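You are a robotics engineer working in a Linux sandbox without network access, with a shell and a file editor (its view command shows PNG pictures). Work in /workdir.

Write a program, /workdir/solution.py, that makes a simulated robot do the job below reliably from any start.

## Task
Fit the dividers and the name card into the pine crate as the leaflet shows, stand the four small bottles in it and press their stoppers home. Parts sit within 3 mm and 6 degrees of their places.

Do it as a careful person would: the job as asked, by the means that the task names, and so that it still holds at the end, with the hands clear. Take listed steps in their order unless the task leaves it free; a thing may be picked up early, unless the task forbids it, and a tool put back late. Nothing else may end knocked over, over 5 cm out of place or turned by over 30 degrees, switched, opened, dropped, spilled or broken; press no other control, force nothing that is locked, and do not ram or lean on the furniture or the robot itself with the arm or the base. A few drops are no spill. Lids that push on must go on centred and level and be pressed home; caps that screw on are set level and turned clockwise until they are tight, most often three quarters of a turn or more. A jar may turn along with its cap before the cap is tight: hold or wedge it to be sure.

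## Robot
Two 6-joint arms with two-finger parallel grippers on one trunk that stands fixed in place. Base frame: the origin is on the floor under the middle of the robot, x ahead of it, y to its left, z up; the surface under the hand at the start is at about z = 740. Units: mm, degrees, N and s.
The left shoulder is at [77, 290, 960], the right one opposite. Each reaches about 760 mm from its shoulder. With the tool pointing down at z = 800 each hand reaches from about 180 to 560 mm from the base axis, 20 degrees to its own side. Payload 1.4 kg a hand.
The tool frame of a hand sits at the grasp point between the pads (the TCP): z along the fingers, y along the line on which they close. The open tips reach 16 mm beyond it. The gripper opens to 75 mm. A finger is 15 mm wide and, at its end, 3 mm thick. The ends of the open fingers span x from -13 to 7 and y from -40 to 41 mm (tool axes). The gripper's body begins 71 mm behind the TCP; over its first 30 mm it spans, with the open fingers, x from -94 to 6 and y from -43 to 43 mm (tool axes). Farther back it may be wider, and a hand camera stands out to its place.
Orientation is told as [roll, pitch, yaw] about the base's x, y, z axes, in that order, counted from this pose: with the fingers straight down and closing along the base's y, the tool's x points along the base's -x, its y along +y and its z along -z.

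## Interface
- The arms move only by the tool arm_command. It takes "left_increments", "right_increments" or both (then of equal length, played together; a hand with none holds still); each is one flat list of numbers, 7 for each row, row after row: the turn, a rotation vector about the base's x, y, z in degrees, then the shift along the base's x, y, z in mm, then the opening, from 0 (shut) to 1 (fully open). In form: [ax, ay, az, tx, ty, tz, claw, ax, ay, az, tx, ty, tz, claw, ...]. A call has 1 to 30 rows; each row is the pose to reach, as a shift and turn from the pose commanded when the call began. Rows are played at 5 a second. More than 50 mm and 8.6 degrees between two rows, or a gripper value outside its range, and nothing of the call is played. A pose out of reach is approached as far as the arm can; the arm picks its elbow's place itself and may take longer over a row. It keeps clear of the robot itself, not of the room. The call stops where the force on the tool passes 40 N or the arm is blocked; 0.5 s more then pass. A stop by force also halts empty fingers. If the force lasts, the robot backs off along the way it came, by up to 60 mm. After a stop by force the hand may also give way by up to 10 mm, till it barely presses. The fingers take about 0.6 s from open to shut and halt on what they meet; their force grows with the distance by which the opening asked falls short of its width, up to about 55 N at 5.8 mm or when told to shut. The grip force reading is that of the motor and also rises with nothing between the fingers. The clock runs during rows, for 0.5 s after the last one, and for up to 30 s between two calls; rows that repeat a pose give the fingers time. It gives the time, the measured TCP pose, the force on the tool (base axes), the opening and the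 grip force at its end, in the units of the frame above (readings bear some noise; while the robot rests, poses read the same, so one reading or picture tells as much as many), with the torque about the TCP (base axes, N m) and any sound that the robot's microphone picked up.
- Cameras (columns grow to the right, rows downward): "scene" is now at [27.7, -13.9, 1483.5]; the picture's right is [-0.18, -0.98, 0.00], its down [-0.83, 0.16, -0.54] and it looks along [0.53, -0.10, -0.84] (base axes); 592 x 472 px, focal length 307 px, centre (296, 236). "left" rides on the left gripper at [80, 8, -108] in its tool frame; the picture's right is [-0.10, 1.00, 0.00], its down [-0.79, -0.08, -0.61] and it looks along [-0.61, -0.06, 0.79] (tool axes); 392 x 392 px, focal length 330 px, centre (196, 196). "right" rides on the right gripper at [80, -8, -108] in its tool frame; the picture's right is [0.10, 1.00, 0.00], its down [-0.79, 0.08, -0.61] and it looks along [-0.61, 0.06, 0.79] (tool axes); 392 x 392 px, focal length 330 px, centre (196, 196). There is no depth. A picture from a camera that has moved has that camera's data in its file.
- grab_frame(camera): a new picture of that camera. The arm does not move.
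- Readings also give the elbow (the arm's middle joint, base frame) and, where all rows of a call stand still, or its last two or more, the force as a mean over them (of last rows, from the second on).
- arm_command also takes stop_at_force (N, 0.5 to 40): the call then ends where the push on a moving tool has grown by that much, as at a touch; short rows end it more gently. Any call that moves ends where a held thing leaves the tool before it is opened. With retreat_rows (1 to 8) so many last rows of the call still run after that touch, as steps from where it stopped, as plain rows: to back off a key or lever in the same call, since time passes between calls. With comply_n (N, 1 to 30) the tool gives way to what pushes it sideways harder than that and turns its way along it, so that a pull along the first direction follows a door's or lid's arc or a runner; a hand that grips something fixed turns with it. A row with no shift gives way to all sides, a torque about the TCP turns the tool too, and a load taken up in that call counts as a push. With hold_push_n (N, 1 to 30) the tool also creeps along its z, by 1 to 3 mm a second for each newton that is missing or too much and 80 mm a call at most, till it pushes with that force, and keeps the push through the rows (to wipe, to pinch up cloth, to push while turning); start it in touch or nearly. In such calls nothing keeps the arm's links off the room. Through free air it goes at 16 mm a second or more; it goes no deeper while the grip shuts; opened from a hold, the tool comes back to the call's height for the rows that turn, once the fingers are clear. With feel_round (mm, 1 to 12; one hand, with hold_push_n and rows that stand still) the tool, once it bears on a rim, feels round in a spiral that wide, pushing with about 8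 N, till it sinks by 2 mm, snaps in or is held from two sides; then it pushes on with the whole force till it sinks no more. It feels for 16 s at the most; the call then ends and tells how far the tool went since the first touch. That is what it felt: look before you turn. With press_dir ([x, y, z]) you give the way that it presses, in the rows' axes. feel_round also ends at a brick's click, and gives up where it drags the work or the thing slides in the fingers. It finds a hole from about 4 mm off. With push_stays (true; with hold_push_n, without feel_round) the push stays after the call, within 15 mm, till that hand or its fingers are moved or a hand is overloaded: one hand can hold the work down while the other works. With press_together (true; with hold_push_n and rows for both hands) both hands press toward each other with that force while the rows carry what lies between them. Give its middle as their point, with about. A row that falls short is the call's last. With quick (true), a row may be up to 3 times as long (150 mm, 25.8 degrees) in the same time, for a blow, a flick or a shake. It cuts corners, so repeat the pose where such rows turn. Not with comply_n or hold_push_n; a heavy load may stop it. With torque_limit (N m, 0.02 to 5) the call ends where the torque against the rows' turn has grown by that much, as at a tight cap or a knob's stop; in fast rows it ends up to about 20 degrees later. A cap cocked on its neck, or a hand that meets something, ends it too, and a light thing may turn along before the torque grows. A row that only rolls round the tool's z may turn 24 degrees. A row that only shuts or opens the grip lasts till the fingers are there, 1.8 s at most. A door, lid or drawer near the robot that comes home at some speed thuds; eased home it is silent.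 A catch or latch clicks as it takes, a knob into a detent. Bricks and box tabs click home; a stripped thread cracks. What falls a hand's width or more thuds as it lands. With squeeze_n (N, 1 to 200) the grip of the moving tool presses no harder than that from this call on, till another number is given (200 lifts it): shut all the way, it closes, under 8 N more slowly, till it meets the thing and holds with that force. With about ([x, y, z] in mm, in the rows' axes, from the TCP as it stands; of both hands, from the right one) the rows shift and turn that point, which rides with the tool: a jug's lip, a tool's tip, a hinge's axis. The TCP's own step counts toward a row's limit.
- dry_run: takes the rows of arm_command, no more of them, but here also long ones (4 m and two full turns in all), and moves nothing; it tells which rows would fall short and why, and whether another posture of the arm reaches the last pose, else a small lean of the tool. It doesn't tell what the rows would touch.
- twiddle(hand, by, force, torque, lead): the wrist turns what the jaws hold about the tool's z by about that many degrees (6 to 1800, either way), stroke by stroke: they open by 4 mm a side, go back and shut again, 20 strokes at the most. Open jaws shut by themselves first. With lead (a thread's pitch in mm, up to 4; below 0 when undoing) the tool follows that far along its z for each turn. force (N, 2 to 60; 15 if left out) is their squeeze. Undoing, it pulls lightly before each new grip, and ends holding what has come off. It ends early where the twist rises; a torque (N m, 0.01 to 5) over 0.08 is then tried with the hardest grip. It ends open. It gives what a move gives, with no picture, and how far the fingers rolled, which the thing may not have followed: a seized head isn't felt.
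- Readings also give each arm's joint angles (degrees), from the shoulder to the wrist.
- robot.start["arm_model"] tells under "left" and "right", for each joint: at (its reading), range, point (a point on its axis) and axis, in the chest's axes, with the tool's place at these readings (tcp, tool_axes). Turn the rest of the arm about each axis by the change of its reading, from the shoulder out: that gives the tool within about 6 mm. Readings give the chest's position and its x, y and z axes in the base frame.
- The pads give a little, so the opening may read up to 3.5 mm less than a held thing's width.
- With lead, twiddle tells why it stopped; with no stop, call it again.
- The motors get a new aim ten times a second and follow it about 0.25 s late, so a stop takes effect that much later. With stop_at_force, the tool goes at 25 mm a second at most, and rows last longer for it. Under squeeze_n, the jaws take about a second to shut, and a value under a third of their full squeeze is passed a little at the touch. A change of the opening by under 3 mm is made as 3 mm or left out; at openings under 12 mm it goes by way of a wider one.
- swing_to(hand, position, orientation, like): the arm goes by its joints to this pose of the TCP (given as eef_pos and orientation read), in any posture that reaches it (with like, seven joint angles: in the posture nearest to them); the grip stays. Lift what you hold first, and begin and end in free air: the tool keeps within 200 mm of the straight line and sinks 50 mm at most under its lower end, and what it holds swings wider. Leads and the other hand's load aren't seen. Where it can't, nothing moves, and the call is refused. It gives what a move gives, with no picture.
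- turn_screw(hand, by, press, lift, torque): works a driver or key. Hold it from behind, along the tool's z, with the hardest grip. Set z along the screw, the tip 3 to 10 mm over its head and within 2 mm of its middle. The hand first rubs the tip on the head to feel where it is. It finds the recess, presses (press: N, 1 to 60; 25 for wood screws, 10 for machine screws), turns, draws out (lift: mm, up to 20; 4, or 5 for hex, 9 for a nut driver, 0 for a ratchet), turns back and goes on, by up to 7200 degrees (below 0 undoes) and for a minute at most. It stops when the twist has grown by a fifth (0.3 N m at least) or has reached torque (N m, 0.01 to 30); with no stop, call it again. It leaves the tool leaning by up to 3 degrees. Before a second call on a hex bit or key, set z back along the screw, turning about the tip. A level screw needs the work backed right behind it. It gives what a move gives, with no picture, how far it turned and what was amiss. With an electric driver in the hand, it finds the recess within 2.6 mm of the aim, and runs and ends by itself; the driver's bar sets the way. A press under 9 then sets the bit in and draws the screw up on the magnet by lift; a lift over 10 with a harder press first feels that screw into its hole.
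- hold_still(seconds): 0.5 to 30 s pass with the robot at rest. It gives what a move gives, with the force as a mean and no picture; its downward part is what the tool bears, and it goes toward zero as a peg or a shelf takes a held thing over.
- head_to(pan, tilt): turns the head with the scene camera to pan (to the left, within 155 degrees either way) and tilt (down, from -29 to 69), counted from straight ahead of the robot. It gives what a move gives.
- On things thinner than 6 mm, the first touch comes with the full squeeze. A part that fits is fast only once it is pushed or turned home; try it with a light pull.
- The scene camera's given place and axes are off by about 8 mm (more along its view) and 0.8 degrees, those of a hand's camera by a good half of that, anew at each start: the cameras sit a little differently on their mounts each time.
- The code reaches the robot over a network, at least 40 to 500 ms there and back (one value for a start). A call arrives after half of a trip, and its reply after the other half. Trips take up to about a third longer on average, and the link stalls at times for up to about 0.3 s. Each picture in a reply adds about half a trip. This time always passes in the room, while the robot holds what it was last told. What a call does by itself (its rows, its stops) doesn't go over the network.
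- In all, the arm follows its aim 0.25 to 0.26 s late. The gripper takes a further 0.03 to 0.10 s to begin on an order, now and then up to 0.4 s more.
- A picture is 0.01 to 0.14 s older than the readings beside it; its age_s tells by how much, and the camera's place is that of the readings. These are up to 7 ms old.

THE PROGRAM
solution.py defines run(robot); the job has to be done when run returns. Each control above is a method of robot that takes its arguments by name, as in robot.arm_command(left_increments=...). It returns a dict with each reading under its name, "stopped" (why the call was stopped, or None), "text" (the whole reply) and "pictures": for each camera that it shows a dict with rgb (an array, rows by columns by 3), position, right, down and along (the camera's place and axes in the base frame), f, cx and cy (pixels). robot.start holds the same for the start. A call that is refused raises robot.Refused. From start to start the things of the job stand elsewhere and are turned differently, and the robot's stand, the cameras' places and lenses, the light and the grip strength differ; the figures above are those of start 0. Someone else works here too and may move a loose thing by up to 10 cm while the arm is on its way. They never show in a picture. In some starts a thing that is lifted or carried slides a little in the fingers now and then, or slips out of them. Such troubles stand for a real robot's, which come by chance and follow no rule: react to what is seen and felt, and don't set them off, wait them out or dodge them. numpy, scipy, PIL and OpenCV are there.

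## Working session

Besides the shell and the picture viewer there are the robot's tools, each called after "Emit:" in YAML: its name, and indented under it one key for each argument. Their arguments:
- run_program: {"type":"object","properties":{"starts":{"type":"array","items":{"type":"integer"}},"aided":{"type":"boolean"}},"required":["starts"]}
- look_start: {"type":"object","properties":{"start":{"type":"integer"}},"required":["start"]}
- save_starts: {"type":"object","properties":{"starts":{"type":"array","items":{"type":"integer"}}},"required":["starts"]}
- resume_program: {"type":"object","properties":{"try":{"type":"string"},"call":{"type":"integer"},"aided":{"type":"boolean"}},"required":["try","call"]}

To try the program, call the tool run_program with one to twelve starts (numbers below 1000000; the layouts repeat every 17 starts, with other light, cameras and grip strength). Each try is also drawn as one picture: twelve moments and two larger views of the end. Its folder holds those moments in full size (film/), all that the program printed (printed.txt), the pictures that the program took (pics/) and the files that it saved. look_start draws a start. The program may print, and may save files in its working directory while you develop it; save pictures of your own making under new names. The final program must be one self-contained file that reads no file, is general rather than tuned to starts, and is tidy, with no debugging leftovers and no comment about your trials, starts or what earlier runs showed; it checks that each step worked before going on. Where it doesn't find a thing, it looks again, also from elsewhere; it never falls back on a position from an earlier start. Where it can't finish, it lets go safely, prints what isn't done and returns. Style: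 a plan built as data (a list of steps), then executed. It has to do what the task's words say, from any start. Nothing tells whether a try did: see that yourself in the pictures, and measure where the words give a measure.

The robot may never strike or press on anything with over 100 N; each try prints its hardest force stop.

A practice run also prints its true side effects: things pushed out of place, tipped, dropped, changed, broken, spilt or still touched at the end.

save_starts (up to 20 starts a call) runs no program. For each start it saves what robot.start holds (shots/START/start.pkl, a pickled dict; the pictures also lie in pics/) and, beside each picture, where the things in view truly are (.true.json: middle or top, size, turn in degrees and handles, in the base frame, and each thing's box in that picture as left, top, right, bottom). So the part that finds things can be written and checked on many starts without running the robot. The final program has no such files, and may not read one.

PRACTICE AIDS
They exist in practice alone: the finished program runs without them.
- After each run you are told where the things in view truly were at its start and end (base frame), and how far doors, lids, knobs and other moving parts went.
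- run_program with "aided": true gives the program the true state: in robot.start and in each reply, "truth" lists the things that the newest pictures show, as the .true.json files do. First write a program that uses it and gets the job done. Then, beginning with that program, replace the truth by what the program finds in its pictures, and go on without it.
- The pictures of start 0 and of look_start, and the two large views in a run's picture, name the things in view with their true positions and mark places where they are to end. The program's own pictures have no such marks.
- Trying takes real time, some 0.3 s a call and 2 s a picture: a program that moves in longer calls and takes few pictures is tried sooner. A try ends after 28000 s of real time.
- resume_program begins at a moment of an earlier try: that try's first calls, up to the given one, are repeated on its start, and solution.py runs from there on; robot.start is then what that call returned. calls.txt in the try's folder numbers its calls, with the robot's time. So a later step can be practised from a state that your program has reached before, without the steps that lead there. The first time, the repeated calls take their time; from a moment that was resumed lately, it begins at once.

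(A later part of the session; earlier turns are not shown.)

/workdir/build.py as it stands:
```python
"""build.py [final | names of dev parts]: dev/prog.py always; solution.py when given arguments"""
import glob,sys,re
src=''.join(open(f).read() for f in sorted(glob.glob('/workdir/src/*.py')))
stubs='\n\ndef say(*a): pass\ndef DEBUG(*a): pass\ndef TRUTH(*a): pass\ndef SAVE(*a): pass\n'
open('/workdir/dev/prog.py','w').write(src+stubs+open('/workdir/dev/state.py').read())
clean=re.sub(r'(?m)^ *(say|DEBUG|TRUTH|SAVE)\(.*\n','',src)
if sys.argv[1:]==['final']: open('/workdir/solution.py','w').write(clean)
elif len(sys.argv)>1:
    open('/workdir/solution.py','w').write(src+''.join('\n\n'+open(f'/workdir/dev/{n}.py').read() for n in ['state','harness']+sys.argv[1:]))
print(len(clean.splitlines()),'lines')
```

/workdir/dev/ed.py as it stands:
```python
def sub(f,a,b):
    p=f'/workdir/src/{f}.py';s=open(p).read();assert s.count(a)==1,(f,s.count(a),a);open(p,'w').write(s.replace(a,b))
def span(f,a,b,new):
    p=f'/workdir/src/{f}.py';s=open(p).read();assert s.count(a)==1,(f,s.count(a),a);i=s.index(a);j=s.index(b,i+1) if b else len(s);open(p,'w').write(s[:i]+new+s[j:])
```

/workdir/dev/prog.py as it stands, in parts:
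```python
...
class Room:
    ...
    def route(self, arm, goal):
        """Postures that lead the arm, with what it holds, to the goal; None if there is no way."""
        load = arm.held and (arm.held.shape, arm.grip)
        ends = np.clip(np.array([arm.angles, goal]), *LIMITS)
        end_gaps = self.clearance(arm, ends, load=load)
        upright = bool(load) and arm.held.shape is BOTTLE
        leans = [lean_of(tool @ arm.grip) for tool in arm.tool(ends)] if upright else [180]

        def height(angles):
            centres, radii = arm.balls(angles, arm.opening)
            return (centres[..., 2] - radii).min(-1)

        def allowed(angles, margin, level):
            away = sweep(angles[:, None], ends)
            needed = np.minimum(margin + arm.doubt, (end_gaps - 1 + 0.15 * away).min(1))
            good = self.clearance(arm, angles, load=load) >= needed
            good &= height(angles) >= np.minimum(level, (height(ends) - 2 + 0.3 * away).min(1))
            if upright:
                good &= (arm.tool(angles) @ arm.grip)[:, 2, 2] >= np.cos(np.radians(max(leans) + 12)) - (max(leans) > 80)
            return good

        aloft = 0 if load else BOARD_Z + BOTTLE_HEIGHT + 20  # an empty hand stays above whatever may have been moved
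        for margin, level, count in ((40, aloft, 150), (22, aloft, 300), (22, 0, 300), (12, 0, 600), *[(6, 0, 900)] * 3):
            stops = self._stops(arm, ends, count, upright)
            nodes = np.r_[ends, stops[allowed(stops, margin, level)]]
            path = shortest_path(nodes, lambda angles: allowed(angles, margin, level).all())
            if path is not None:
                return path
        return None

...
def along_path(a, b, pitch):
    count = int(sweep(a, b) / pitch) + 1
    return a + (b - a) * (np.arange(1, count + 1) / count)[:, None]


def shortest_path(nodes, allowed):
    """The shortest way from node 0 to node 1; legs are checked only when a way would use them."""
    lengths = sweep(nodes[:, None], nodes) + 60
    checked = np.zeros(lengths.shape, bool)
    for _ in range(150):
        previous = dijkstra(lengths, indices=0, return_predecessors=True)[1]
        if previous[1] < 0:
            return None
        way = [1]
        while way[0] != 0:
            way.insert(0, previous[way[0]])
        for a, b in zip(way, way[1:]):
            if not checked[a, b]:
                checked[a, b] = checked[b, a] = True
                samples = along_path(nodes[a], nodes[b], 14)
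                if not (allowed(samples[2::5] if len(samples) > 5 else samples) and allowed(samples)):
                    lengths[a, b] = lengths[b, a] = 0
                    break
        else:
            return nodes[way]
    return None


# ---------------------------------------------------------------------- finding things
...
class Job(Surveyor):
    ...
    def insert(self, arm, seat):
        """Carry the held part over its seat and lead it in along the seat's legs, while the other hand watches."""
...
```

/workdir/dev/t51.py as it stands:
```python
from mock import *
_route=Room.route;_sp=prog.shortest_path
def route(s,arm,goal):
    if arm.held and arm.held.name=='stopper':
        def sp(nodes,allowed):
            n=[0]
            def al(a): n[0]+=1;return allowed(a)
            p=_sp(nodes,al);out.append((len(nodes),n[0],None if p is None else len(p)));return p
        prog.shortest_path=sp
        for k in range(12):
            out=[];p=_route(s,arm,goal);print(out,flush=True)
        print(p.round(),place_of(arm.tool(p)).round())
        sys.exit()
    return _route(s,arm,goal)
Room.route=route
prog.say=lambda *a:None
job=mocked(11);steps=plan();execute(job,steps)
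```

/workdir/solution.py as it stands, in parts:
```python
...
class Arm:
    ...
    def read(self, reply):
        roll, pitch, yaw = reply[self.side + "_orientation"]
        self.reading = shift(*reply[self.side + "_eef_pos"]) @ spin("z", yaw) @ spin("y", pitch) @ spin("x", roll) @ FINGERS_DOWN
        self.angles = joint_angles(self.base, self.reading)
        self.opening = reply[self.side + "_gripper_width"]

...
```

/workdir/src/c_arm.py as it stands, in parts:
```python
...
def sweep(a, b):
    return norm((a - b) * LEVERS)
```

```bash
cd /workdir; python3 - <<'E'
import sys;sys.path.insert(0,'dev')
from ed import *
span('e1_room','def shortest_path(',None,'''def shortest_path(nodes, allowed):
    """A short way from node 0 to node 1. Legs are checked only when a way would use them; the more fail, the shorter they get."""
    lengths = sweep(nodes[:, None], nodes)
    checked, blocked = np.zeros((2, *lengths.shape), bool)
    for failures in range(150):
        costs = ~blocked * (60 + lengths * (1 + lengths * failures ** 2 / 60000))
        previous = dijkstra(costs, indices=0, return_predecessors=True)[1]
        if previous[1] < 0:
            return None
        way = [1]
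        while way[0] != 0:
            way.insert(0, previous[way[0]])
        for a, b in zip(way, way[1:]):
            if not checked[a, b]:
                checked[a, b] = checked[b, a] = True
                samples = along_path(nodes[a], nodes[b], 14)
                if not (allowed(samples[2::5] if len(samples) > 5 else samples) and allowed(samples)):
                    blocked[a, b] = blocked[b, a] = True
                    break
        else:
            return nodes[way]
    return None
''')
sub('e1_room','''(12, 0, 600), *[(6, 0, 900)] * 3):''','''(12, 0, 600), *[(6, 0, 150), (6, 0, 900)] * 3):''')
E
python3 build.py; cd dev;  OMP_NUM_THREADS=1 python3 t51.py
```

```text
2070 lines
[(50, 49, None), (142, 71, 9)]
[(58, 41, 6)]
[(56, 33, 6)]
[(54, 45, 7)]
[(43, 42, None), (122, 36, 5)]
[(66, 34, 5)]
[(54, 53, None), (137, 42, 7)]
[(43, 31, 6)]
[(52, 51, None), (132, 52, 8)]
[(47, 46, None), (142, 41, 6)]
[(44, 42, 7)]
[(52, 51, None), (137, 90, 8)]
[[-18.   1.  62.  -4. -18.  27.]
 [-16.  -8.  62.   6. -19.  29.]
 [-18. -12.  53.  18. -18.  27.]
 [-18. -17.  44.  32. -18.  27.]
 [-22. -18.  39.  33. -22.  25.]
 [-19.  -9.  19.  21.  -3.  -4.]
 [-13.   4.  11.  27. -11.   9.]
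 [-11.   8.   8.  39.   0.  -1.]] [[ 312.  185.  810.]
 [ 300.  198.  835.]
 [ 312.  185.  880.]
 [ 312.  185.  930.]
 [ 317.  148.  972.]
 [ 441.  154. 1079.]
 [ 479.  178. 1028.]
 [ 460.  226.  993.]]
```

```bash
cd /workdir; python3 build.py x_try; python3 -c "import ast;ast.parse(open('solution.py').read())"; cp -r src dev/src_013; df -h /workdir | tail -1; du -sh runs
```

```text
2070 lines
/dev/vda        252G  9.2G   72G  12% /
7.0G	runs
```

Emit:
run_program:
  starts: [102,103,104,105,106,107,108,109,110,111,112,113]
  aided: true

```text
start 102: the program ran to its end; ended at 1312 s after 608 calls; force stops 0; side effects: none; picture: runs/013_start102/film.png
truly, at the start (base frame, mm): long divider middle [465.0, 270.0, 786.0], turned -90.0 degrees; short divider middle [555.0, 270.0, 786.0], turned -90.0 degrees; name card middle [385.0, 270.0, 775.0], turned -90.0 degrees; small rhubarb wine bottle middle [353.0, -196.0, 844.0], turned 67.0 degrees; small rhubarb wine bottle middle [329.0, -327.0, 844.0], turned -106.0 degrees; small rhubarb wine bottle middle [617.0, -68.0, 844.0], turned -83.0 degrees; small rhubarb wine bottle middle [363.0, 12.0, 844.0], turned -163.0 degrees; cork stopper middle [454.0, -141.0, 764.0], turned -155.0 degrees; cork stopper middle [570.0, -337.0, 764.0], turned -75.0 degrees; cork stopper middle [488.0, -329.0, 764.0], turned -140.0 degrees; cork stopper middle [580.0, -263.0, 764.0], turned 100.0 degrees; pine bottle crate middle [480.0, 40.0, 784.0], turned -90.0 degrees; green work board middle [485.0, 40.0, 752.0], turned -90.0 degrees
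truly, at the end (base frame, mm): long divider middle [486.0, 40.0, 794.0], turned -90.0 degrees; short divider middle [485.0, 40.0, 794.0], turned 0.0 degrees; name card middle [415.0, 41.0, 820.0], turned -90.0 degrees; small rhubarb wine bottle middle [516.0, 74.0, 852.0], turned 127.0 degrees; small rhubarb wine bottle middle [456.0, 5.0, 852.0], turned -66.0 degrees; small rhubarb wine bottle middle [515.0, 5.0, 852.0], turned -62.0 degrees; small rhubarb wine bottle middle [456.0, 75.0, 852.0], turned -172.0 degrees; cork stopper middle [516.0, 74.0, 945.0], turned -133.0 degrees; cork stopper middle [456.0, 5.0, 945.0], turned -25.0 degrees; cork stopper middle [456.0, 75.0, 945.0], turned -90.0 degrees; cork stopper middle [515.0, 5.0, 945.0], turned 130.0 degrees
The crate is complete.
calls 609 sim 1311.7 real 1622 cpu 74

start 103: the program ran to its end; ended at 1462 s after 644 calls; force stops 0; side effects: none; picture: runs/013_start103/film.png
truly, at the start (base frame, mm): long divider middle [515.0, 270.0, 786.0], turned -90.0 degrees; short divider middle [605.0, 270.0, 786.0], turned -90.0 degrees; name card middle [435.0, 270.0, 775.0], turned -90.0 degrees; small rhubarb wine bottle middle [609.0, -189.0, 844.0], turned 137.0 degrees; small rhubarb wine bottle middle [407.0, 69.0, 844.0], turned 144.0 degrees; small rhubarb wine bottle middle [590.0, -269.0, 844.0], turned 85.0 degrees; small rhubarb wine bottle middle [646.0, 8.0, 844.0], turned 74.0 degrees; cork stopper middle [403.0, -395.0, 755.0], turned 65.0 degrees; cork stopper middle [421.0, -330.0, 764.0], turned -16.0 degrees; cork stopper middle [386.0, -158.0, 764.0], turned 135.0 degrees; cork stopper middle [496.0, -97.0, 764.0], turned -138.0 degrees; pine bottle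 crate middle [530.0, 40.0, 784.0], turned -90.0 degrees; green work board middle [535.0, 40.0, 752.0], turned -90.0 degrees
truly, at the end (base frame, mm): long divider middle [535.0, 40.0, 794.0], turned -90.0 degrees; short divider middle [535.0, 39.0, 794.0], turned 0.0 degrees; name card middle [465.0, 41.0, 820.0], turned -90.0 degrees; small rhubarb wine bottle middle [506.0, 75.0, 852.0], turned 175.0 degrees; small rhubarb wine bottle middle [567.0, 5.0, 852.0], turned 136.0 degrees; small rhubarb wine bottle middle [506.0, 5.0, 852.0], turned 115.0 degrees; small rhubarb wine bottle middle [566.0, 74.0, 852.0], turned 79.0 degrees; cork stopper middle [506.0, 5.0, 945.0], turned 147.0 degrees; cork stopper middle [506.0, 75.0, 945.0], turned 7.0 degrees; cork stopper middle [567.0, 5.0, 945.0], turned 162.0 degrees; cork stopper middle [566.0, 74.0, 945.0], turned -165.0 degrees
Trouble in 'put in the stopper of the back right bottle': the stopper is not where it was seen
Trouble in 'press home the stopper of the back right bottle': the left arm was stopped: stopped in row 7 (left hand): the arm was blocked (hand on something outside); the commanded pose is now the measured one
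Trouble in 'press home the stopper of the back right bottle': the left arm was stopped: stopped in row 7 (left hand): the arm was blocked (hand on something outside); the commanded pose is now the measured one
Trouble in 'press home the stopper of the back right bottle': the left arm was stopped: stopped in row 7 (left hand): the arm was blocked (hand on something outside); the commanded pose is now the measured one
Trouble in 'press home the stopper of the back right bottle': the left arm was stopped: stopped in row 7 (left hand): the arm was blocked (hand on something outside); the commanded pose is now the measured one
Not done: press home the stopper of the back right bottle
calls 645 sim 1462.2 real 1763 cpu 87

start 104: the program ran to its end; ended at 1555 s after 720 calls; force stops 0; side effects: none; picture: runs/013_start104/film.png
truly, at the start (base frame, mm): long divider middle [515.0, 370.0, 786.0], turned -90.0 degrees; short divider middle [605.0, 370.0, 786.0], turned -90.0 degrees; name card middle [435.0, 370.0, 775.0], turned -90.0 degrees; small rhubarb wine bottle middle [508.0, -92.0, 844.0], turned 90.0 degrees; small rhubarb wine bottle middle [391.0, -381.0, 765.0], turned 178.0 degrees; small rhubarb wine bottle middle [579.0, -184.0, 844.0], turned -111.0 degrees; small rhubarb wine bottle middle [600.0, -100.0, 844.0], turned -77.0 degrees; cork stopper middle [662.0, 16.0, 764.0], turned -36.0 degrees; cork stopper middle [482.0, -294.0, 755.0], turned -111.0 degrees; cork stopper middle [591.0, -24.0, 764.0], turned -87.0 degrees; pine bottle crate middle [530.0, 140.0, 784.0], turned -90.0 degrees; green work board middle [535.0, 140.0, 752.0], turned -90.0 degrees
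truly, at the end (base frame, mm): long divider middle [535.0, 140.0, 794.0], turned 90.0 degrees; short divider middle [535.0, 140.0, 794.0], turned 180.0 degrees; name card middle [465.0, 140.0, 820.0], turned -90.0 degrees; small rhubarb wine bottle middle [565.0, 175.0, 852.0], turned 120.0 degrees; small rhubarb wine bottle middle [506.0, 106.0, 852.0], turned -39.0 degrees; small rhubarb wine bottle middle [506.0, 175.0, 852.0], turned -81.0 degrees; small rhubarb wine bottle middle [566.0, 108.0, 852.0], turned -30.0 degrees; cork stopper middle [566.0, 108.0, 945.0], turned -56.0 degrees; cork stopper middle [506.0, 106.0, 945.0], turned -50.0 degrees; cork stopper middle [565.0, 175.0, 945.0], turned -88.0 degrees; cork stopper middle [506.0, 175.0, 945.0], turned -53.0 degrees
The crate is complete.
calls 721 sim 1555.2 real 1889 cpu 92

start 105: the program ran to its end; ended at 2481 s after 1037 calls; force stops 1, the hardest at 91 N; side effects: none; picture: runs/013_start105/film.png
truly, at the start (base frame, mm): long divider middle [415.0, 370.0, 786.0], turned -90.0 degrees; short divider middle [505.0, 370.0, 786.0], turned -90.0 degrees; name card middle [335.0, 370.0, 775.0], turned -90.0 degrees; small rhubarb wine bottle middle [342.0, -130.0, 844.0], turned -165.0 degrees; small rhubarb wine bottle middle [509.0, -178.0, 844.0], turned -161.0 degrees; small rhubarb wine bottle middle [305.0, -255.0, 844.0], turned -112.0 degrees; small rhubarb wine bottle middle [519.0, 2.0, 844.0], turned 131.0 degrees; cork stopper middle [319.0, 95.0, 764.0], turned -6.0 degrees; cork stopper middle [466.0, -278.0, 755.0], turned 41.0 degrees; cork stopper middle [373.0, 7.0, 764.0], turned -83.0 degrees; cork stopper middle [294.0, 44.0, 764.0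], turned 109.0 degrees; pine bottle crate middle [430.0, 140.0, 784.0], turned -90.0 degrees; green work board middle [435.0, 140.0, 752.0], turned -90.0 degrees
truly, at the end (base frame, mm): long divider middle [436.0, 139.0, 794.0], turned 90.0 degrees; short divider middle [435.0, 139.0, 794.0], turned 180.0 degrees; name card middle [365.0, 140.0, 820.0], turned -90.0 degrees; small rhubarb wine bottle middle [467.0, 106.0, 852.0], turned -153.0 degrees; small rhubarb wine bottle middle [406.0, 173.0, 852.0], turned -103.0 degrees; small rhubarb wine bottle middle [404.0, 106.0, 852.0], turned -20.0 degrees; small rhubarb wine bottle middle [466.0, 174.0, 852.0], turned 140.0 degrees; cork stopper middle [466.0, 174.0, 945.0], turned -37.0 degrees; cork stopper middle [404.0, 106.0, 945.0], turned 94.0 degrees; cork stopper middle [406.0, 173.0, 945.0], turned -102.0 degrees; cork stopper middle [467.0, 106.0, 945.0], turned 136.0 degrees
Trouble in 'stand the front left bottle in the crate': the bottle is not in its seat
Trouble in 'stand the front left bottle in the crate': the left arm was stopped: stopped in row 4 (left hand): the held thing left the tool; the commanded pose is now the measured one
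Trouble in 'press home the stopper of the back left bottle': the right arm was stopped: stopped in row 5 (right hand): the force on the tool passed its limit at 91 N (the readings are from after the stop); the commanded pose is now the measured one
Trouble in 'press home the stopper of the back left bottle': the right arm was stopped: stopped in row 7 (right hand): the arm was blocked (hand on something outside); the commanded pose is now the measured one
Trouble in 'press home the stopper of the back left bottle': the right arm was stopped: stopped in row 7 (right hand): the arm was blocked (hand on something outside); the commanded pose is now the measured one
Trouble in 'press home the stopper of the back left bottle': the right arm was stopped: stopped in row 7 (right hand): the arm was blocked (hand on something outside); the commanded pose is now the measured one
Not done: press home the stopper of the back left bottle
calls 1038 sim 2481.2 real 3146 cpu 131

start 106: the program ran to its end; ended at 1683 s after 748 calls; force stops 0; side effects: none; picture: runs/013_start106/film.png
truly, at the start (base frame, mm): long divider middle [465.0, 370.0, 786.0], turned -90.0 degrees; short divider middle [555.0, 370.0, 786.0], turned -90.0 degrees; name card middle [385.0, 370.0, 775.0], turned -90.0 degrees; small rhubarb wine bottle middle [349.0, 81.0, 844.0], turned -81.0 degrees; small rhubarb wine bottle middle [370.0, -299.0, 835.0], turned 65.0 degrees; small rhubarb wine bottle middle [619.0, 65.0, 844.0], turned 79.0 degrees; small rhubarb wine bottle middle [515.0, -142.0, 844.0], turned -67.0 degrees; cork stopper middle [310.0, 7.0, 753.0], turned 144.0 degrees; cork stopper middle [592.0, -13.0, 764.0], turned -101.0 degrees; cork stopper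 middle [591.0, -177.0, 764.0], turned -28.0 degrees; cork stopper middle [334.0, -132.0, 764.0], turned 63.0 degrees; pine bottle crate middle [480.0, 140.0, 784.0], turned -90.0 degrees; green work board middle [485.0, 140.0, 752.0], turned -90.0 degrees
truly, at the end (base frame, mm): long divider middle [486.0, 140.0, 794.0], turned 90.0 degrees; short divider middle [485.0, 141.0, 794.0], turned 180.0 degrees; name card middle [413.0, 140.0, 820.0], turned -90.0 degrees; small rhubarb wine bottle middle [517.0, 174.0, 852.0], turned -59.0 degrees; small rhubarb wine bottle middle [455.0, 104.0, 852.0], turned 56.0 degrees; small rhubarb wine bottle middle [514.0, 106.0, 852.0], turned 86.0 degrees; small rhubarb wine bottle middle [455.0, 175.0, 852.0], turned -37.0 degrees; cork stopper middle [455.0, 104.0, 945.0], turned -38.0 degrees; cork stopper middle [514.0, 106.0, 945.0], turned -121.0 degrees; cork stopper middle [455.0, 175.0, 945.0], turned -49.0 degrees; cork stopper middle [517.0, 174.0, 945.0], turned 102.0 degrees
Trouble in 'put in the stopper of the front right bottle': the stopper is not where it was seen
Trouble in 'put in the stopper of the front right bottle': the stopper is not where it was seen
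Trouble in 'put in the stopper of the front right bottle': the stopper is not where it was seen
The crate is complete.
calls 749 sim 1683.4 real 2124 cpu 146

start 107: the program ran to its end; ended at 1275 s after 558 calls; force stops 0; side effects: none; picture: runs/013_start107/film.png
truly, at the start (base frame, mm): long divider middle [415.0, 320.0, 786.0], turned -90.0 degrees; short divider middle [505.0, 320.0, 786.0], turned -90.0 degrees; name card middle [335.0, 320.0, 775.0], turned -90.0 degrees; small rhubarb wine bottle middle [298.0, -294.0, 844.0], turned -5.0 degrees; small rhubarb wine bottle middle [498.0, -345.0, 835.0], turned -175.0 degrees; small rhubarb wine bottle middle [562.0, 98.0, 844.0], turned 95.0 degrees; small rhubarb wine bottle middle [397.0, -79.0, 844.0], turned 17.0 degrees; cork stopper middle [436.0, -142.0, 764.0], turned 176.0 degrees; cork stopper middle [286.0, -184.0, 764.0], turned 87.0 degrees; cork stopper middle [300.0, -47.0, 764.0], turned 94.0 degrees; cork stopper middle [552.0, -227.0, 764.0], turned -49.0 degrees; pine bottle crate middle [430.0, 90.0, 784.0], turned -90.0 degrees; green work board middle [435.0, 90.0, 752.0], turned -90.0 degrees
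truly, at the end (base frame, mm): long divider middle [436.0, 90.0, 794.0], turned 90.0 degrees; short divider middle [436.0, 90.0, 794.0], turned 0.0 degrees; name card middle [365.0, 90.0, 820.0], turned -91.0 degrees; small rhubarb wine bottle middle [406.0, 125.0, 852.0], turned 95.0 degrees; small rhubarb wine bottle middle [405.0, 57.0, 852.0], turned -125.0 degrees; small rhubarb wine bottle middle [466.0, 56.0, 852.0], turned 68.0 degrees; small rhubarb wine bottle middle [466.0, 123.0, 852.0], turned 41.0 degrees; cork stopper middle [466.0, 56.0, 945.0], turned -178.0 degrees; cork stopper middle [406.0, 125.0, 945.0], turned 146.0 degrees; cork stopper middle [466.0, 123.0, 945.0], turned 152.0 degrees; cork stopper middle [405.0, 57.0, 945.0], turned -10.0 degrees
Trouble in 'stand the back right bottle in the crate': the left arm was stopped: stopped in row 9 (left hand): the held thing left the tool; the commanded pose is now the measured one
The crate is complete.
calls 559 sim 1275.1 real 1572 cpu 79

start 108: the program ran to its end; ended at 1509 s after 643 calls; force stops 0; side effects: none; picture: runs/013_start108/film.png
truly, at the start (base frame, mm): long divider middle [465.0, 420.0, 786.0], turned -90.0 degrees; short divider middle [555.0, 420.0, 786.0], turned -90.0 degrees; name card middle [385.0, 420.0, 775.0], turned -90.0 degrees; small rhubarb wine bottle middle [349.0, 179.0, 844.0], turned -143.0 degrees; small rhubarb wine bottle middle [347.0, -341.0, 765.0], turned 2.0 degrees; small rhubarb wine bottle middle [618.0, 172.0, 844.0], turned 16.0 degrees; small rhubarb wine bottle middle [580.0, -114.0, 844.0], turned 49.0 degrees; cork stopper middle [348.0, -21.0, 764.0], turned 171.0 degrees; cork stopper middle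 [366.0, -98.0, 764.0], turned 25.0 degrees; cork stopper middle [522.0, -278.0, 755.0], turned -136.0 degrees; cork stopper middle [336.0, 76.0, 764.0], turned 119.0 degrees; pine bottle crate middle [480.0, 190.0, 784.0], turned -90.0 degrees; green work board middle [485.0, 190.0, 752.0], turned -90.0 degrees
truly, at the end (base frame, mm): long divider middle [485.0, 189.0, 794.0], turned 90.0 degrees; short divider middle [485.0, 189.0, 794.0], turned 180.0 degrees; name card middle [414.0, 189.0, 820.0], turned -90.0 degrees; small rhubarb wine bottle middle [515.0, 224.0, 852.0], turned -132.0 degrees; small rhubarb wine bottle middle [455.0, 155.0, 852.0], turned 144.0 degrees; small rhubarb wine bottle middle [515.0, 155.0, 852.0], turned -63.0 degrees; small rhubarb wine bottle middle [455.0, 223.0, 852.0], turned 60.0 degrees; cork stopper middle [515.0, 155.0, 945.0], turned -155.0 degrees; cork stopper middle [455.0, 223.0, 945.0], turned 66.0 degrees; cork stopper middle [455.0, 155.0, 945.0], turned 22.0 degrees; cork stopper middle [515.0, 224.0, 945.0], turned 149.0 degrees
Trouble in 'put in the stopper of the front right bottle': the right arm was stopped: stopped in row 20 (right hand): the held thing left the tool; the commanded pose is now the measured one
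Trouble in 'put in the stopper of the front right bottle': the stopper is not where it was seen
The crate is complete.
calls 644 sim 1508.5 real 1839 cpu 146

start 109: the program ran to its end; ended at 1266 s after 611 calls; force stops 0; side effects: none; picture: runs/013_start109/film.png
truly, at the start (base frame, mm): long divider middle [465.0, 320.0, 786.0], turned -90.0 degrees; short divider middle [555.0, 320.0, 786.0], turned -90.0 degrees; name card middle [385.0, 320.0, 775.0], turned -90.0 degrees; small rhubarb wine bottle middle [531.0, -180.0, 844.0], turned -86.0 degrees; small rhubarb wine bottle middle [507.0, -298.0, 844.0], turned 49.0 degrees; small rhubarb wine bottle middle [342.0, -9.0, 844.0], turned 157.0 degrees; small rhubarb wine bottle middle [352.0, -258.0, 844.0], turned -30.0 degrees; cork stopper middle [575.0, -75.0, 764.0], turned 104.0 degrees; cork stopper middle [339.0, -137.0, 764.0], turned -103.0 degrees; cork stopper middle [436.0, -305.0, 764.0], turned 81.0 degrees; cork stopper middle [353.0, -80.0, 764.0], turned 45.0 degrees; pine bottle crate middle [480.0, 90.0, 784.0], turned -90.0 degrees; green work board middle [485.0, 90.0, 752.0], turned -90.0 degrees
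truly, at the end (base frame, mm): long divider middle [486.0, 90.0, 794.0], turned 90.0 degrees; short divider middle [485.0, 90.0, 794.0], turned 180.0 degrees; name card middle [415.0, 90.0, 820.0], turned -91.0 degrees; small rhubarb wine bottle middle [517.0, 57.0, 852.0], turned -45.0 degrees; small rhubarb wine bottle middle [456.0, 55.0, 852.0], turned 90.0 degrees; small rhubarb wine bottle middle [515.0, 124.0, 852.0], turned -113.0 degrees; small rhubarb wine bottle middle [456.0, 125.0, 852.0], turned 40.0 degrees; cork stopper middle [456.0, 125.0, 945.0], turned 136.0 degrees; cork stopper middle [517.0, 57.0, 945.0], turned -63.0 degrees; cork stopper middle [456.0, 55.0, 945.0], turned -156.0 degrees; cork stopper middle [515.0, 124.0, 945.0], turned 105.0 degrees
The crate is complete.
calls 612 sim 1266.4 real 1541 cpu 76

start 110: the program ran to its end; ended at 1382 s after 590 calls; force stops 0; side effects: none; picture: runs/013_start110/film.png
truly, at the start (base frame, mm): long divider middle [515.0, 370.0, 786.0], turned -90.0 degrees; short divider middle [605.0, 370.0, 786.0], turned -90.0 degrees; name card middle [435.0, 370.0, 775.0], turned -90.0 degrees; small rhubarb wine bottle middle [654.0, -51.0, 844.0], turned 171.0 degrees; small rhubarb wine bottle middle [589.0, -202.0, 844.0], turned -30.0 degrees; small rhubarb wine bottle middle [390.0, 157.0, 844.0], turned 42.0 degrees; small rhubarb wine bottle middle [384.0, -208.0, 844.0], turned 101.0 degrees; cork stopper middle [423.0, -100.0, 764.0], turned -61.0 degrees; cork stopper middle [403.0, -34.0, 764.0], turned -11.0 degrees; cork stopper middle [604.0, -135.0, 764.0], turned 112.0 degrees; cork stopper middle [522.0, -302.0, 755.0], turned -3.0 degrees
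truly, at the end (base frame, mm): long divider middle [536.0, 140.0, 794.0], turned -90.0 degrees; short divider middle [535.0, 140.0, 794.0], turned 180.0 degrees; name card middle [465.0, 141.0, 820.0], turned -90.0 degrees; small rhubarb wine bottle middle [564.0, 106.0, 852.0], turned -170.0 degrees; small rhubarb wine bottle middle [504.0, 106.0, 852.0], turned -9.0 degrees; small rhubarb wine bottle middle [566.0, 173.0, 852.0], turned 52.0 degrees; small rhubarb wine bottle middle [505.0, 173.0, 852.0], turned 141.0 degrees; cork stopper middle [564.0, 106.0, 945.0], turned -29.0 degrees; cork stopper middle [566.0, 173.0, 945.0], turned 18.0 degrees; cork stopper middle [505.0, 173.0, 945.0], turned 135.0 degrees; cork stopper middle [504.0, 106.0, 945.0], turned 36.0 degrees
The crate is complete.
calls 591 sim 1381.4 real 1704 cpu 79

start 111: the program ran to its end; ended at 1511 s after 622 calls; force stops 0; side effects: none; picture: runs/013_start111/film.png
truly, at the start (base frame, mm): long divider middle [415.0, 270.0, 786.0], turned -90.0 degrees; short divider middle [505.0, 270.0, 786.0], turned -90.0 degrees; name card middle [335.0, 270.0, 775.0], turned -90.0 degrees; small rhubarb wine bottle middle [291.0, -310.0, 844.0], turned -89.0 degrees; small rhubarb wine bottle middle [278.0, 27.0, 844.0], turned -29.0 degrees; small rhubarb wine bottle middle [490.0, -482.0, 765.0], turned 179.0 degrees; small rhubarb wine bottle middle [491.0, -285.0, 844.0], turned 111.0 degrees; cork stopper middle [533.0, -14.0, 764.0], turned -117.0 degrees; cork stopper middle [322.0, -132.0, 764.0], turned 18.0 degrees; cork stopper middle [482.0, -103.0, 764.0], turned -72.0 degrees; cork stopper middle [271.0, -379.0, 755.0], turned 113.0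 degrees; pine bottle crate middle [430.0, 40.0, 784.0], turned -90.0 degrees; green work board middle [435.0, 40.0, 752.0], turned -90.0 degrees
truly, at the end (base frame, mm): long divider middle [435.0, 40.0, 794.0], turned -90.0 degrees; short divider middle [436.0, 40.0, 794.0], turned 0.0 degrees; name card middle [365.0, 41.0, 820.0], turned -90.0 degrees; small rhubarb wine bottle middle [466.0, 7.0, 852.0], turned -20.0 degrees; small rhubarb wine bottle middle [467.0, 75.0, 852.0], turned 51.0 degrees; small rhubarb wine bottle middle [406.0, 6.0, 852.0], turned -40.0 degrees; small rhubarb wine bottle middle [406.0, 77.0, 852.0], turned 160.0 degrees; cork stopper middle [406.0, 77.0, 945.0], turned -156.0 degrees; cork stopper middle [467.0, 75.0, 945.0], turned 50.0 degrees; cork stopper middle [466.0, 7.0, 945.0], turned -53.0 degrees; cork stopper middle [406.0, 6.0, 945.0], turned -99.0 degrees
The crate is complete.
calls 623 sim 1511.2 real 1810 cpu 85

start 112: the program ran to its end; ended at 1361 s after 568 calls; force stops 0; side effects: none; picture: runs/013_start112/film.png
truly, at the start (base frame, mm): long divider middle [415.0, 320.0, 786.0], turned -90.0 degrees; short divider middle [505.0, 320.0, 786.0], turned -90.0 degrees; name card middle [335.0, 320.0, 775.0], turned -90.0 degrees; small rhubarb wine bottle middle [537.0, -137.0, 844.0], turned 4.0 degrees; small rhubarb wine bottle middle [316.0, -155.0, 844.0], turned 18.0 degrees; small rhubarb wine bottle middle [281.0, 11.0, 844.0], turned -7.0 degrees; small rhubarb wine bottle middle [399.0, -441.0, 765.0], turned 4.0 degrees; cork stopper middle [461.0, -47.0, 764.0], turned -143.0 degrees; cork stopper middle [518.0, -235.0, 764.0], turned -15.0 degrees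; cork stopper middle [455.0, -174.0, 764.0], turned -101.0 degrees; cork stopper middle [546.0, -78.0, 764.0], turned -87.0 degrees; pine bottle crate middle [430.0, 90.0, 784.0], turned -90.0 degrees; green work board middle [435.0, 90.0, 752.0], turned -90.0 degrees
truly, at the end (base frame, mm): long divider middle [436.0, 90.0, 794.0], turned 90.0 degrees; short divider middle [436.0, 90.0, 794.0], turned -180.0 degrees; name card middle [363.0, 90.0, 820.0], turned -90.0 degrees; small rhubarb wine bottle middle [406.0, 124.0, 852.0], turned 14.0 degrees; small rhubarb wine bottle middle [467.0, 56.0, 852.0], turned 49.0 degrees; small rhubarb wine bottle middle [466.0, 125.0, 852.0], turned 73.0 degrees; small rhubarb wine bottle middle [407.0, 56.0, 852.0], turned 77.0 degrees; cork stopper middle [466.0, 125.0, 945.0], turned -173.0 degrees; cork stopper middle [407.0, 56.0, 945.0], turned 24.0 degrees; cork stopper middle [406.0, 124.0, 945.0], turned -69.0 degrees; cork stopper middle [467.0, 56.0, 945.0], turned -64.0 degrees
The crate is complete.
calls 569 sim 1361.0 real 1719 cpu 82

start 113: the program ran to its end; ended at 1228 s after 573 calls; force stops 0; side effects: none; picture: runs/013_start113/film.png
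truly, at the start (base frame, mm): long divider middle [415.0, 420.0, 786.0], turned -90.0 degrees; short divider middle [505.0, 420.0, 786.0], turned -90.0 degrees; name card middle [335.0, 420.0, 775.0], turned -90.0 degrees; small rhubarb wine bottle middle [326.0, 64.0, 844.0], turned 36.0 degrees; small rhubarb wine bottle middle [482.0, 41.0, 844.0], turned 140.0 degrees; small rhubarb wine bottle middle [527.0, -146.0, 844.0], turned 34.0 degrees; small rhubarb wine bottle middle [379.0, -51.0, 844.0], turned 174.0 degrees; cork stopper middle [277.0, -85.0, 764.0], turned -71.0 degrees; cork stopper middle [309.0, -194.0, 764.0], turned -47.0 degrees; cork stopper middle [315.0, 181.0, 764.0], turned 85.0 degrees; cork stopper middle [457.0, -241.0, 755.0], turned 163.0 degrees; pine bottle crate middle [430.0, 190.0, 784.0], turned -90.0 degrees; green work board middle [435.0, 190.0, 752.0], turned -90.0 degrees
truly, at the end (base frame, mm): long divider middle [436.0, 190.0, 794.0], turned 90.0 degrees; short divider middle [435.0, 190.0, 794.0], turned 180.0 degrees; name card middle [366.0, 190.0, 820.0], turned -90.0 degrees; small rhubarb wine bottle middle [466.0, 223.0, 852.0], turned 65.0 degrees; small rhubarb wine bottle middle [467.0, 156.0, 852.0], turned 109.0 degrees; small rhubarb wine bottle middle [404.0, 156.0, 852.0], turned 83.0 degrees; small rhubarb wine bottle middle [407.0, 225.0, 852.0], turned -137.0 degrees; cork stopper middle [466.0, 223.0, 945.0], turned 10.0 degrees; cork stopper middle [407.0, 225.0, 945.0], turned 74.0 degrees; cork stopper middle [467.0, 156.0, 945.0], turned 80.0 degrees; cork stopper middle [404.0, 156.0, 945.0], turned 173.0 degrees
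The crate is complete.
calls 574 sim 1227.9 real 1504 cpu 84
```

```bash
cd /workdir; n=$(grep -m1 -n "91 N" runs/013_start105/say.txt | cut -d: -f1); sed -n "$((n-24)),$((n+22))p" runs/013_start105/say.txt | sed 's/ | crate.*//; s/ trim.*//' | cut -c1-190
```

```text
[699 1638s] gauge ['stopper']  n [[43, 35]] sup [0.55] x [[-0.2, -0.1, 0.0, 0.1, -2.7, 0.8]]
[699 1638s]   truth stopper [-117.  -45.   15.] tilt 0 yaw -6.0 | err [ 1.7 -0.1  1.5] lean 0.4 yaw -1.0
[702 1648s] closed 27.8 lag [ 0.83 -0.3   0.84] off [ 0.05 -0.43  0.05  0.35  0.87  0.8 ]
[703 1652s] lifted 27.8 [ 0.34 -0.98 -1.39]
[704 1652s] gauge ['stopper']  n [[39]] sup [0.75] x [[-0.2, -0.4, 0.2, -0.7, -0.0, 0.7]]
[704 1652s]   truth stopper [-118.  -45.   43.] tilt 0 yaw -6.0 | err [3.2 0.3 1.5] lean 0.6 yaw 79.2
[705 1652s] survey None []
[706 1660s] look left 33 0.95 [-140.  203.  106.]
[709 1666s] gauge ['stopper', 'bottle', 'crate']  n [[50, 39], [119, 72], [14, 0]] sup [0.75 0.81 0.47] x [[0.2, -0.1, -0.2, -1.9, 1.2, -0.6], [0.2, 0.0, 0.0, -1.7, 2.6, -1.1], [0.3, 0.5, -0
[709 1666s]   truth stopper [ 30.  32. 230.] tilt 0 yaw -36.0 | err [ 0.6  0.3 -0.5] lean 0.9 yaw 49.5
[715 1679s] gauge ['stopper', 'bottle', 'crate'] calm n [[44, 38], [99, 71], [13, 0]] sup [0.7  0.74 0.43] x [[0.0, -0.0, -0.0, -0.1, -0.0, 0.1], [0.0, -0.0, 0.0, -0.4, 0.1, -0.4], [0.0, -0.
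[715 1679s]   truth stopper [ 29.  34. 214.] tilt 1 yaw -36.0 | err [0.8 0.1 0.4] lean 0.6 yaw 49.2
[715 1679s] aim [[-0.5, 0.8, -4.2]] lag [-0.55 -0.06 -3.73]
[716 1683s] pass lag [2.34 2.6  6.76] (0, 0)
[717 1688s] pass lag [2.07 1.66 6.75] (0, 1.2)
[718 1692s] pass lag [-1.16  0.09 -1.56] (0, -1.2)
[719 1695s] land lag [ 0.24 -0.13  0.46]
[719 1695s] release lag [ 0.24 -0.13  0.46]
[724 1700s] gauge ['stopper', 'bottle', 'crate']  n [[57, 54], [92, 59], [12, 0]] sup [0.88 0.67 0.4 ] x [[0.2, -0.2, -0.1, -0.5, -0.3, 0.2], [-0.2, 0.2, -0.0, 0.9, -0.5, 1.1], [0.4, -0.8, 0
[724 1700s]   truth stopper [ 30.  34. 197.] tilt 0 yaw -36.0 | err [ 0.5 -0.  -0.6] lean 0.4 yaw 49.2
[724 1700s]   truth bottle [ 30.  34. 103.] tilt 0 yaw 140.0 | err [ 0.5 -0.   0. ] lean 0.1 yaw -1.0
[724 1700s] ===== press home the stopper of the back left bottle
[728 1711s] press 12 lag [ 1.62 -3.04 -3.09] ''
[729 1714s] press 20 lag [ 1.88 -9.75 -9.26] ''
[730 1715s] STOPPED stopped in row 5 (right hand): the force on the tool passed its limit at 91 N (the readings are from after the stop); the commanded pose is now the measured one
[730 1715s] HEARD snap
[730 1715s] TROUBLE the right arm was stopped: stopped in row 5 (right hand): the force on the tool passed its limit at 91 N (the readings are from after the stop); the commanded pose is now
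[730 1715s] ===== press home the stopper of the back left bottle
[738 1742s] survey None []
[738 1742s] survey None [(array([377.,   9., 749.]), 0, 1.0), (array([297.,  44., 749.]), 0, 1.0), (array([ 474., -274.,  740.]), 0, 0.99), (array([ 449., -259.,  749.]), 0, 0.75)]
[740 1750s] gauge ['stopper']  n [[55]] sup [0.87] x [[0.5, -0.4, 0.0, 1.8, 0.6, -1.6]]
[744 1760s] press 12 lag [-2.27 -1.16 -2.33] ''
[745 1763s] press 20 lag [-3.73 -2.54 -7.74] ''
[746 1765s] STOPPED stopped in row 7 (right hand): the arm was blocked (hand on something outside); the commanded pose is now the measured one
[746 1765s] TROUBLE the right arm was stopped: stopped in row 7 (right hand): the arm was blocked (hand on something outside); the commanded pose is now the measured one
[746 1765s] ===== press home the stopper of the back left bottle
[752 1782s] survey None []
[752 1782s] survey None [(array([377.,   9., 749.]), 0, 1.0), (array([297.,  44., 749.]), 0, 1.0), (array([ 474., -274.,  740.]), 0, 0.99), (array([ 449., -260.,  749.]), 0, 0.74), (array([6
[754 1790s] gauge ['stopper']  n [[56]] sup [0.89] x [[0.2, -0.2, 0.0, 0.5, 0.7, -0.3]]
[758 1801s] press 12 lag [-2.59 -0.2  -1.77] ''
[759 1803s] press 20 lag [-3.93 -2.16 -7.76] ''
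[760 1805s] STOPPED stopped in row 7 (right hand): the arm was blocked (hand on something outside); the commanded pose is now the measured one
[760 1805s] TROUBLE the right arm was stopped: stopped in row 7 (right hand): the arm was blocked (hand on something outside); the commanded pose is now the measured one
[760 1805s] ===== press home the stopper of the back left bottle
[766 1822s] survey None []
[766 1822s] survey None [(array([377.,   9., 749.]), 0, 1.0), (array([297.,  44., 749.]), 0, 1.0), (array([ 474., -274.,  740.]), 0, 0.99), (array([ 450., -261.,  749.]), 0, 0.67), (array([6
[768 1830s] gauge ['stopper']  n [[49]] sup [0.84] x [[0.3, -0.1, 0.0, 0.4, -0.0, -0.0]]
```

```bash
cd /workdir; n=$(grep -m1 -n "was blocked" runs/013_start103/say.txt | cut -d: -f1); sed -n "$((n-20)),$((n+10))p" runs/013_start103/say.txt | sed 's/ | crate.*//; s/ trim.*//' | cut -c1-190
```

```text
[491 1095s] closed 27.6 lag [-0.3   0.62 -0.81] off [-0.   -0.04 -0.08 -1.06 -0.19 -0.08]
[492 1099s] lifted 27.6 [-0.82  0.53 -3.44]
[493 1099s] gauge ['stopper']  n [[35]] sup [0.74] x [[0.3, -2.0, -0.2, -0.2, -0.2, 1.1]]
[493 1099s]   truth stopper [-114. -143.   43.] tilt 0 yaw 145.0 | err [ 1.9 -0.5 -0.3] lean 2.3 yaw -50.2
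[494 1099s] survey None []
[495 1105s] look right 48 0.95 [-183. -212.  117.]
[498 1110s] gauge ['stopper', 'bottle', 'crate']  n [[39, 46], [94, 118], [0, 75]] sup [0.82 0.84 0.99] x [[0.2, 0.1, -0.0, -0.5, -1.5, -0.3], [-0.1, -0.1, 0.0, -0.7, 0.2, 0.1], [-0.2, 1.1, 
[498 1110s]   truth stopper [ 27. -37. 224.] tilt 3 yaw 165.0 | err [ 0.8  0.5 -0.6] lean 1.7 yaw -30.0
[504 1123s] gauge ['stopper', 'bottle', 'crate'] calm n [[35, 42], [82, 104], [0, 73]] sup [0.76 0.78 0.97] x [[-0.0, -0.0, -0.0, -0.2, -0.1, 0.5], [0.0, -0.0, -0.0, 0.1, 0.1, -0.0], [0.0, -
[504 1123s]   truth stopper [ 31. -34. 218.] tilt 2 yaw 165.0 | err [ 1.3  0.  -0.5] lean 0.4 yaw -30.0
[504 1123s] aim [[-0.4, 0.6, -1.0]] lag [ 0.23  0.87 -1.53]
[505 1127s] pass lag [-0.64 -0.04 -2.1 ] (0, 0)
[506 1130s] land lag [-0.57 -0.58  0.48]
[506 1130s] release lag [-0.57 -0.58  0.48]
[511 1135s] gauge ['stopper', 'bottle', 'crate']  n [[56, 58], [67, 85], [0, 72]] sup [0.9  0.66 0.97] x [[0.2, -0.1, -0.0, -0.6, -0.5, -0.6], [0.0, 0.1, 0.0, -0.3, -0.2, 0.2], [-0.0, -0.7, 
[511 1135s]   truth stopper [ 31. -35. 197.] tilt 0 yaw 163.0 | err [ 1.1  0.5 -0.9] lean 0.5 yaw -30.1
[511 1135s]   truth bottle [ 31. -35. 103.] tilt 0 yaw 136.0 | err [ 1.   0.5 -0. ] lean 0.2 yaw -0.1
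[511 1135s] ===== press home the stopper of the back right bottle
[515 1145s] press 12 lag [-3.45 -1.05 -3.5 ] ''
[516 1147s] press 20 lag [-6.37  0.72 -9.21] ''
[517 1149s] STOPPED stopped in row 7 (left hand): the arm was blocked (hand on something outside); the commanded pose is now the measured one
[517 1149s] HEARD snap
[517 1149s] TROUBLE the left arm was stopped: stopped in row 7 (left hand): the arm was blocked (hand on something outside); the commanded pose is now the measured one
[517 1149s] ===== press home the stopper of the back right bottle
[523 1168s] survey None []
[523 1168s] survey None [(array([ 405., -394.,  740.]), 0, 1.0), (array([ 422., -329.,  749.]), 0, 1.0), (array([747., 364., 740.]), 0, 0.73)]
[525 1175s] gauge ['stopper']  n [[55]] sup [0.87] x [[-0.2, -0.3, -0.0, 0.1, -0.9, -1.6]]
[529 1185s] press 12 lag [-3.61 -1.43 -2.99] ''
[530 1187s] press 20 lag [-5.73 -0.36 -8.65] ''
[531 1190s] STOPPED stopped in row 7 (left hand): the arm was blocked (hand on something outside); the commanded pose is now the measured one
[531 1190s] TROUBLE the left arm was stopped: stopped in row 7 (left hand): the arm was blocked (hand on something outside); the commanded pose is now the measured one
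```

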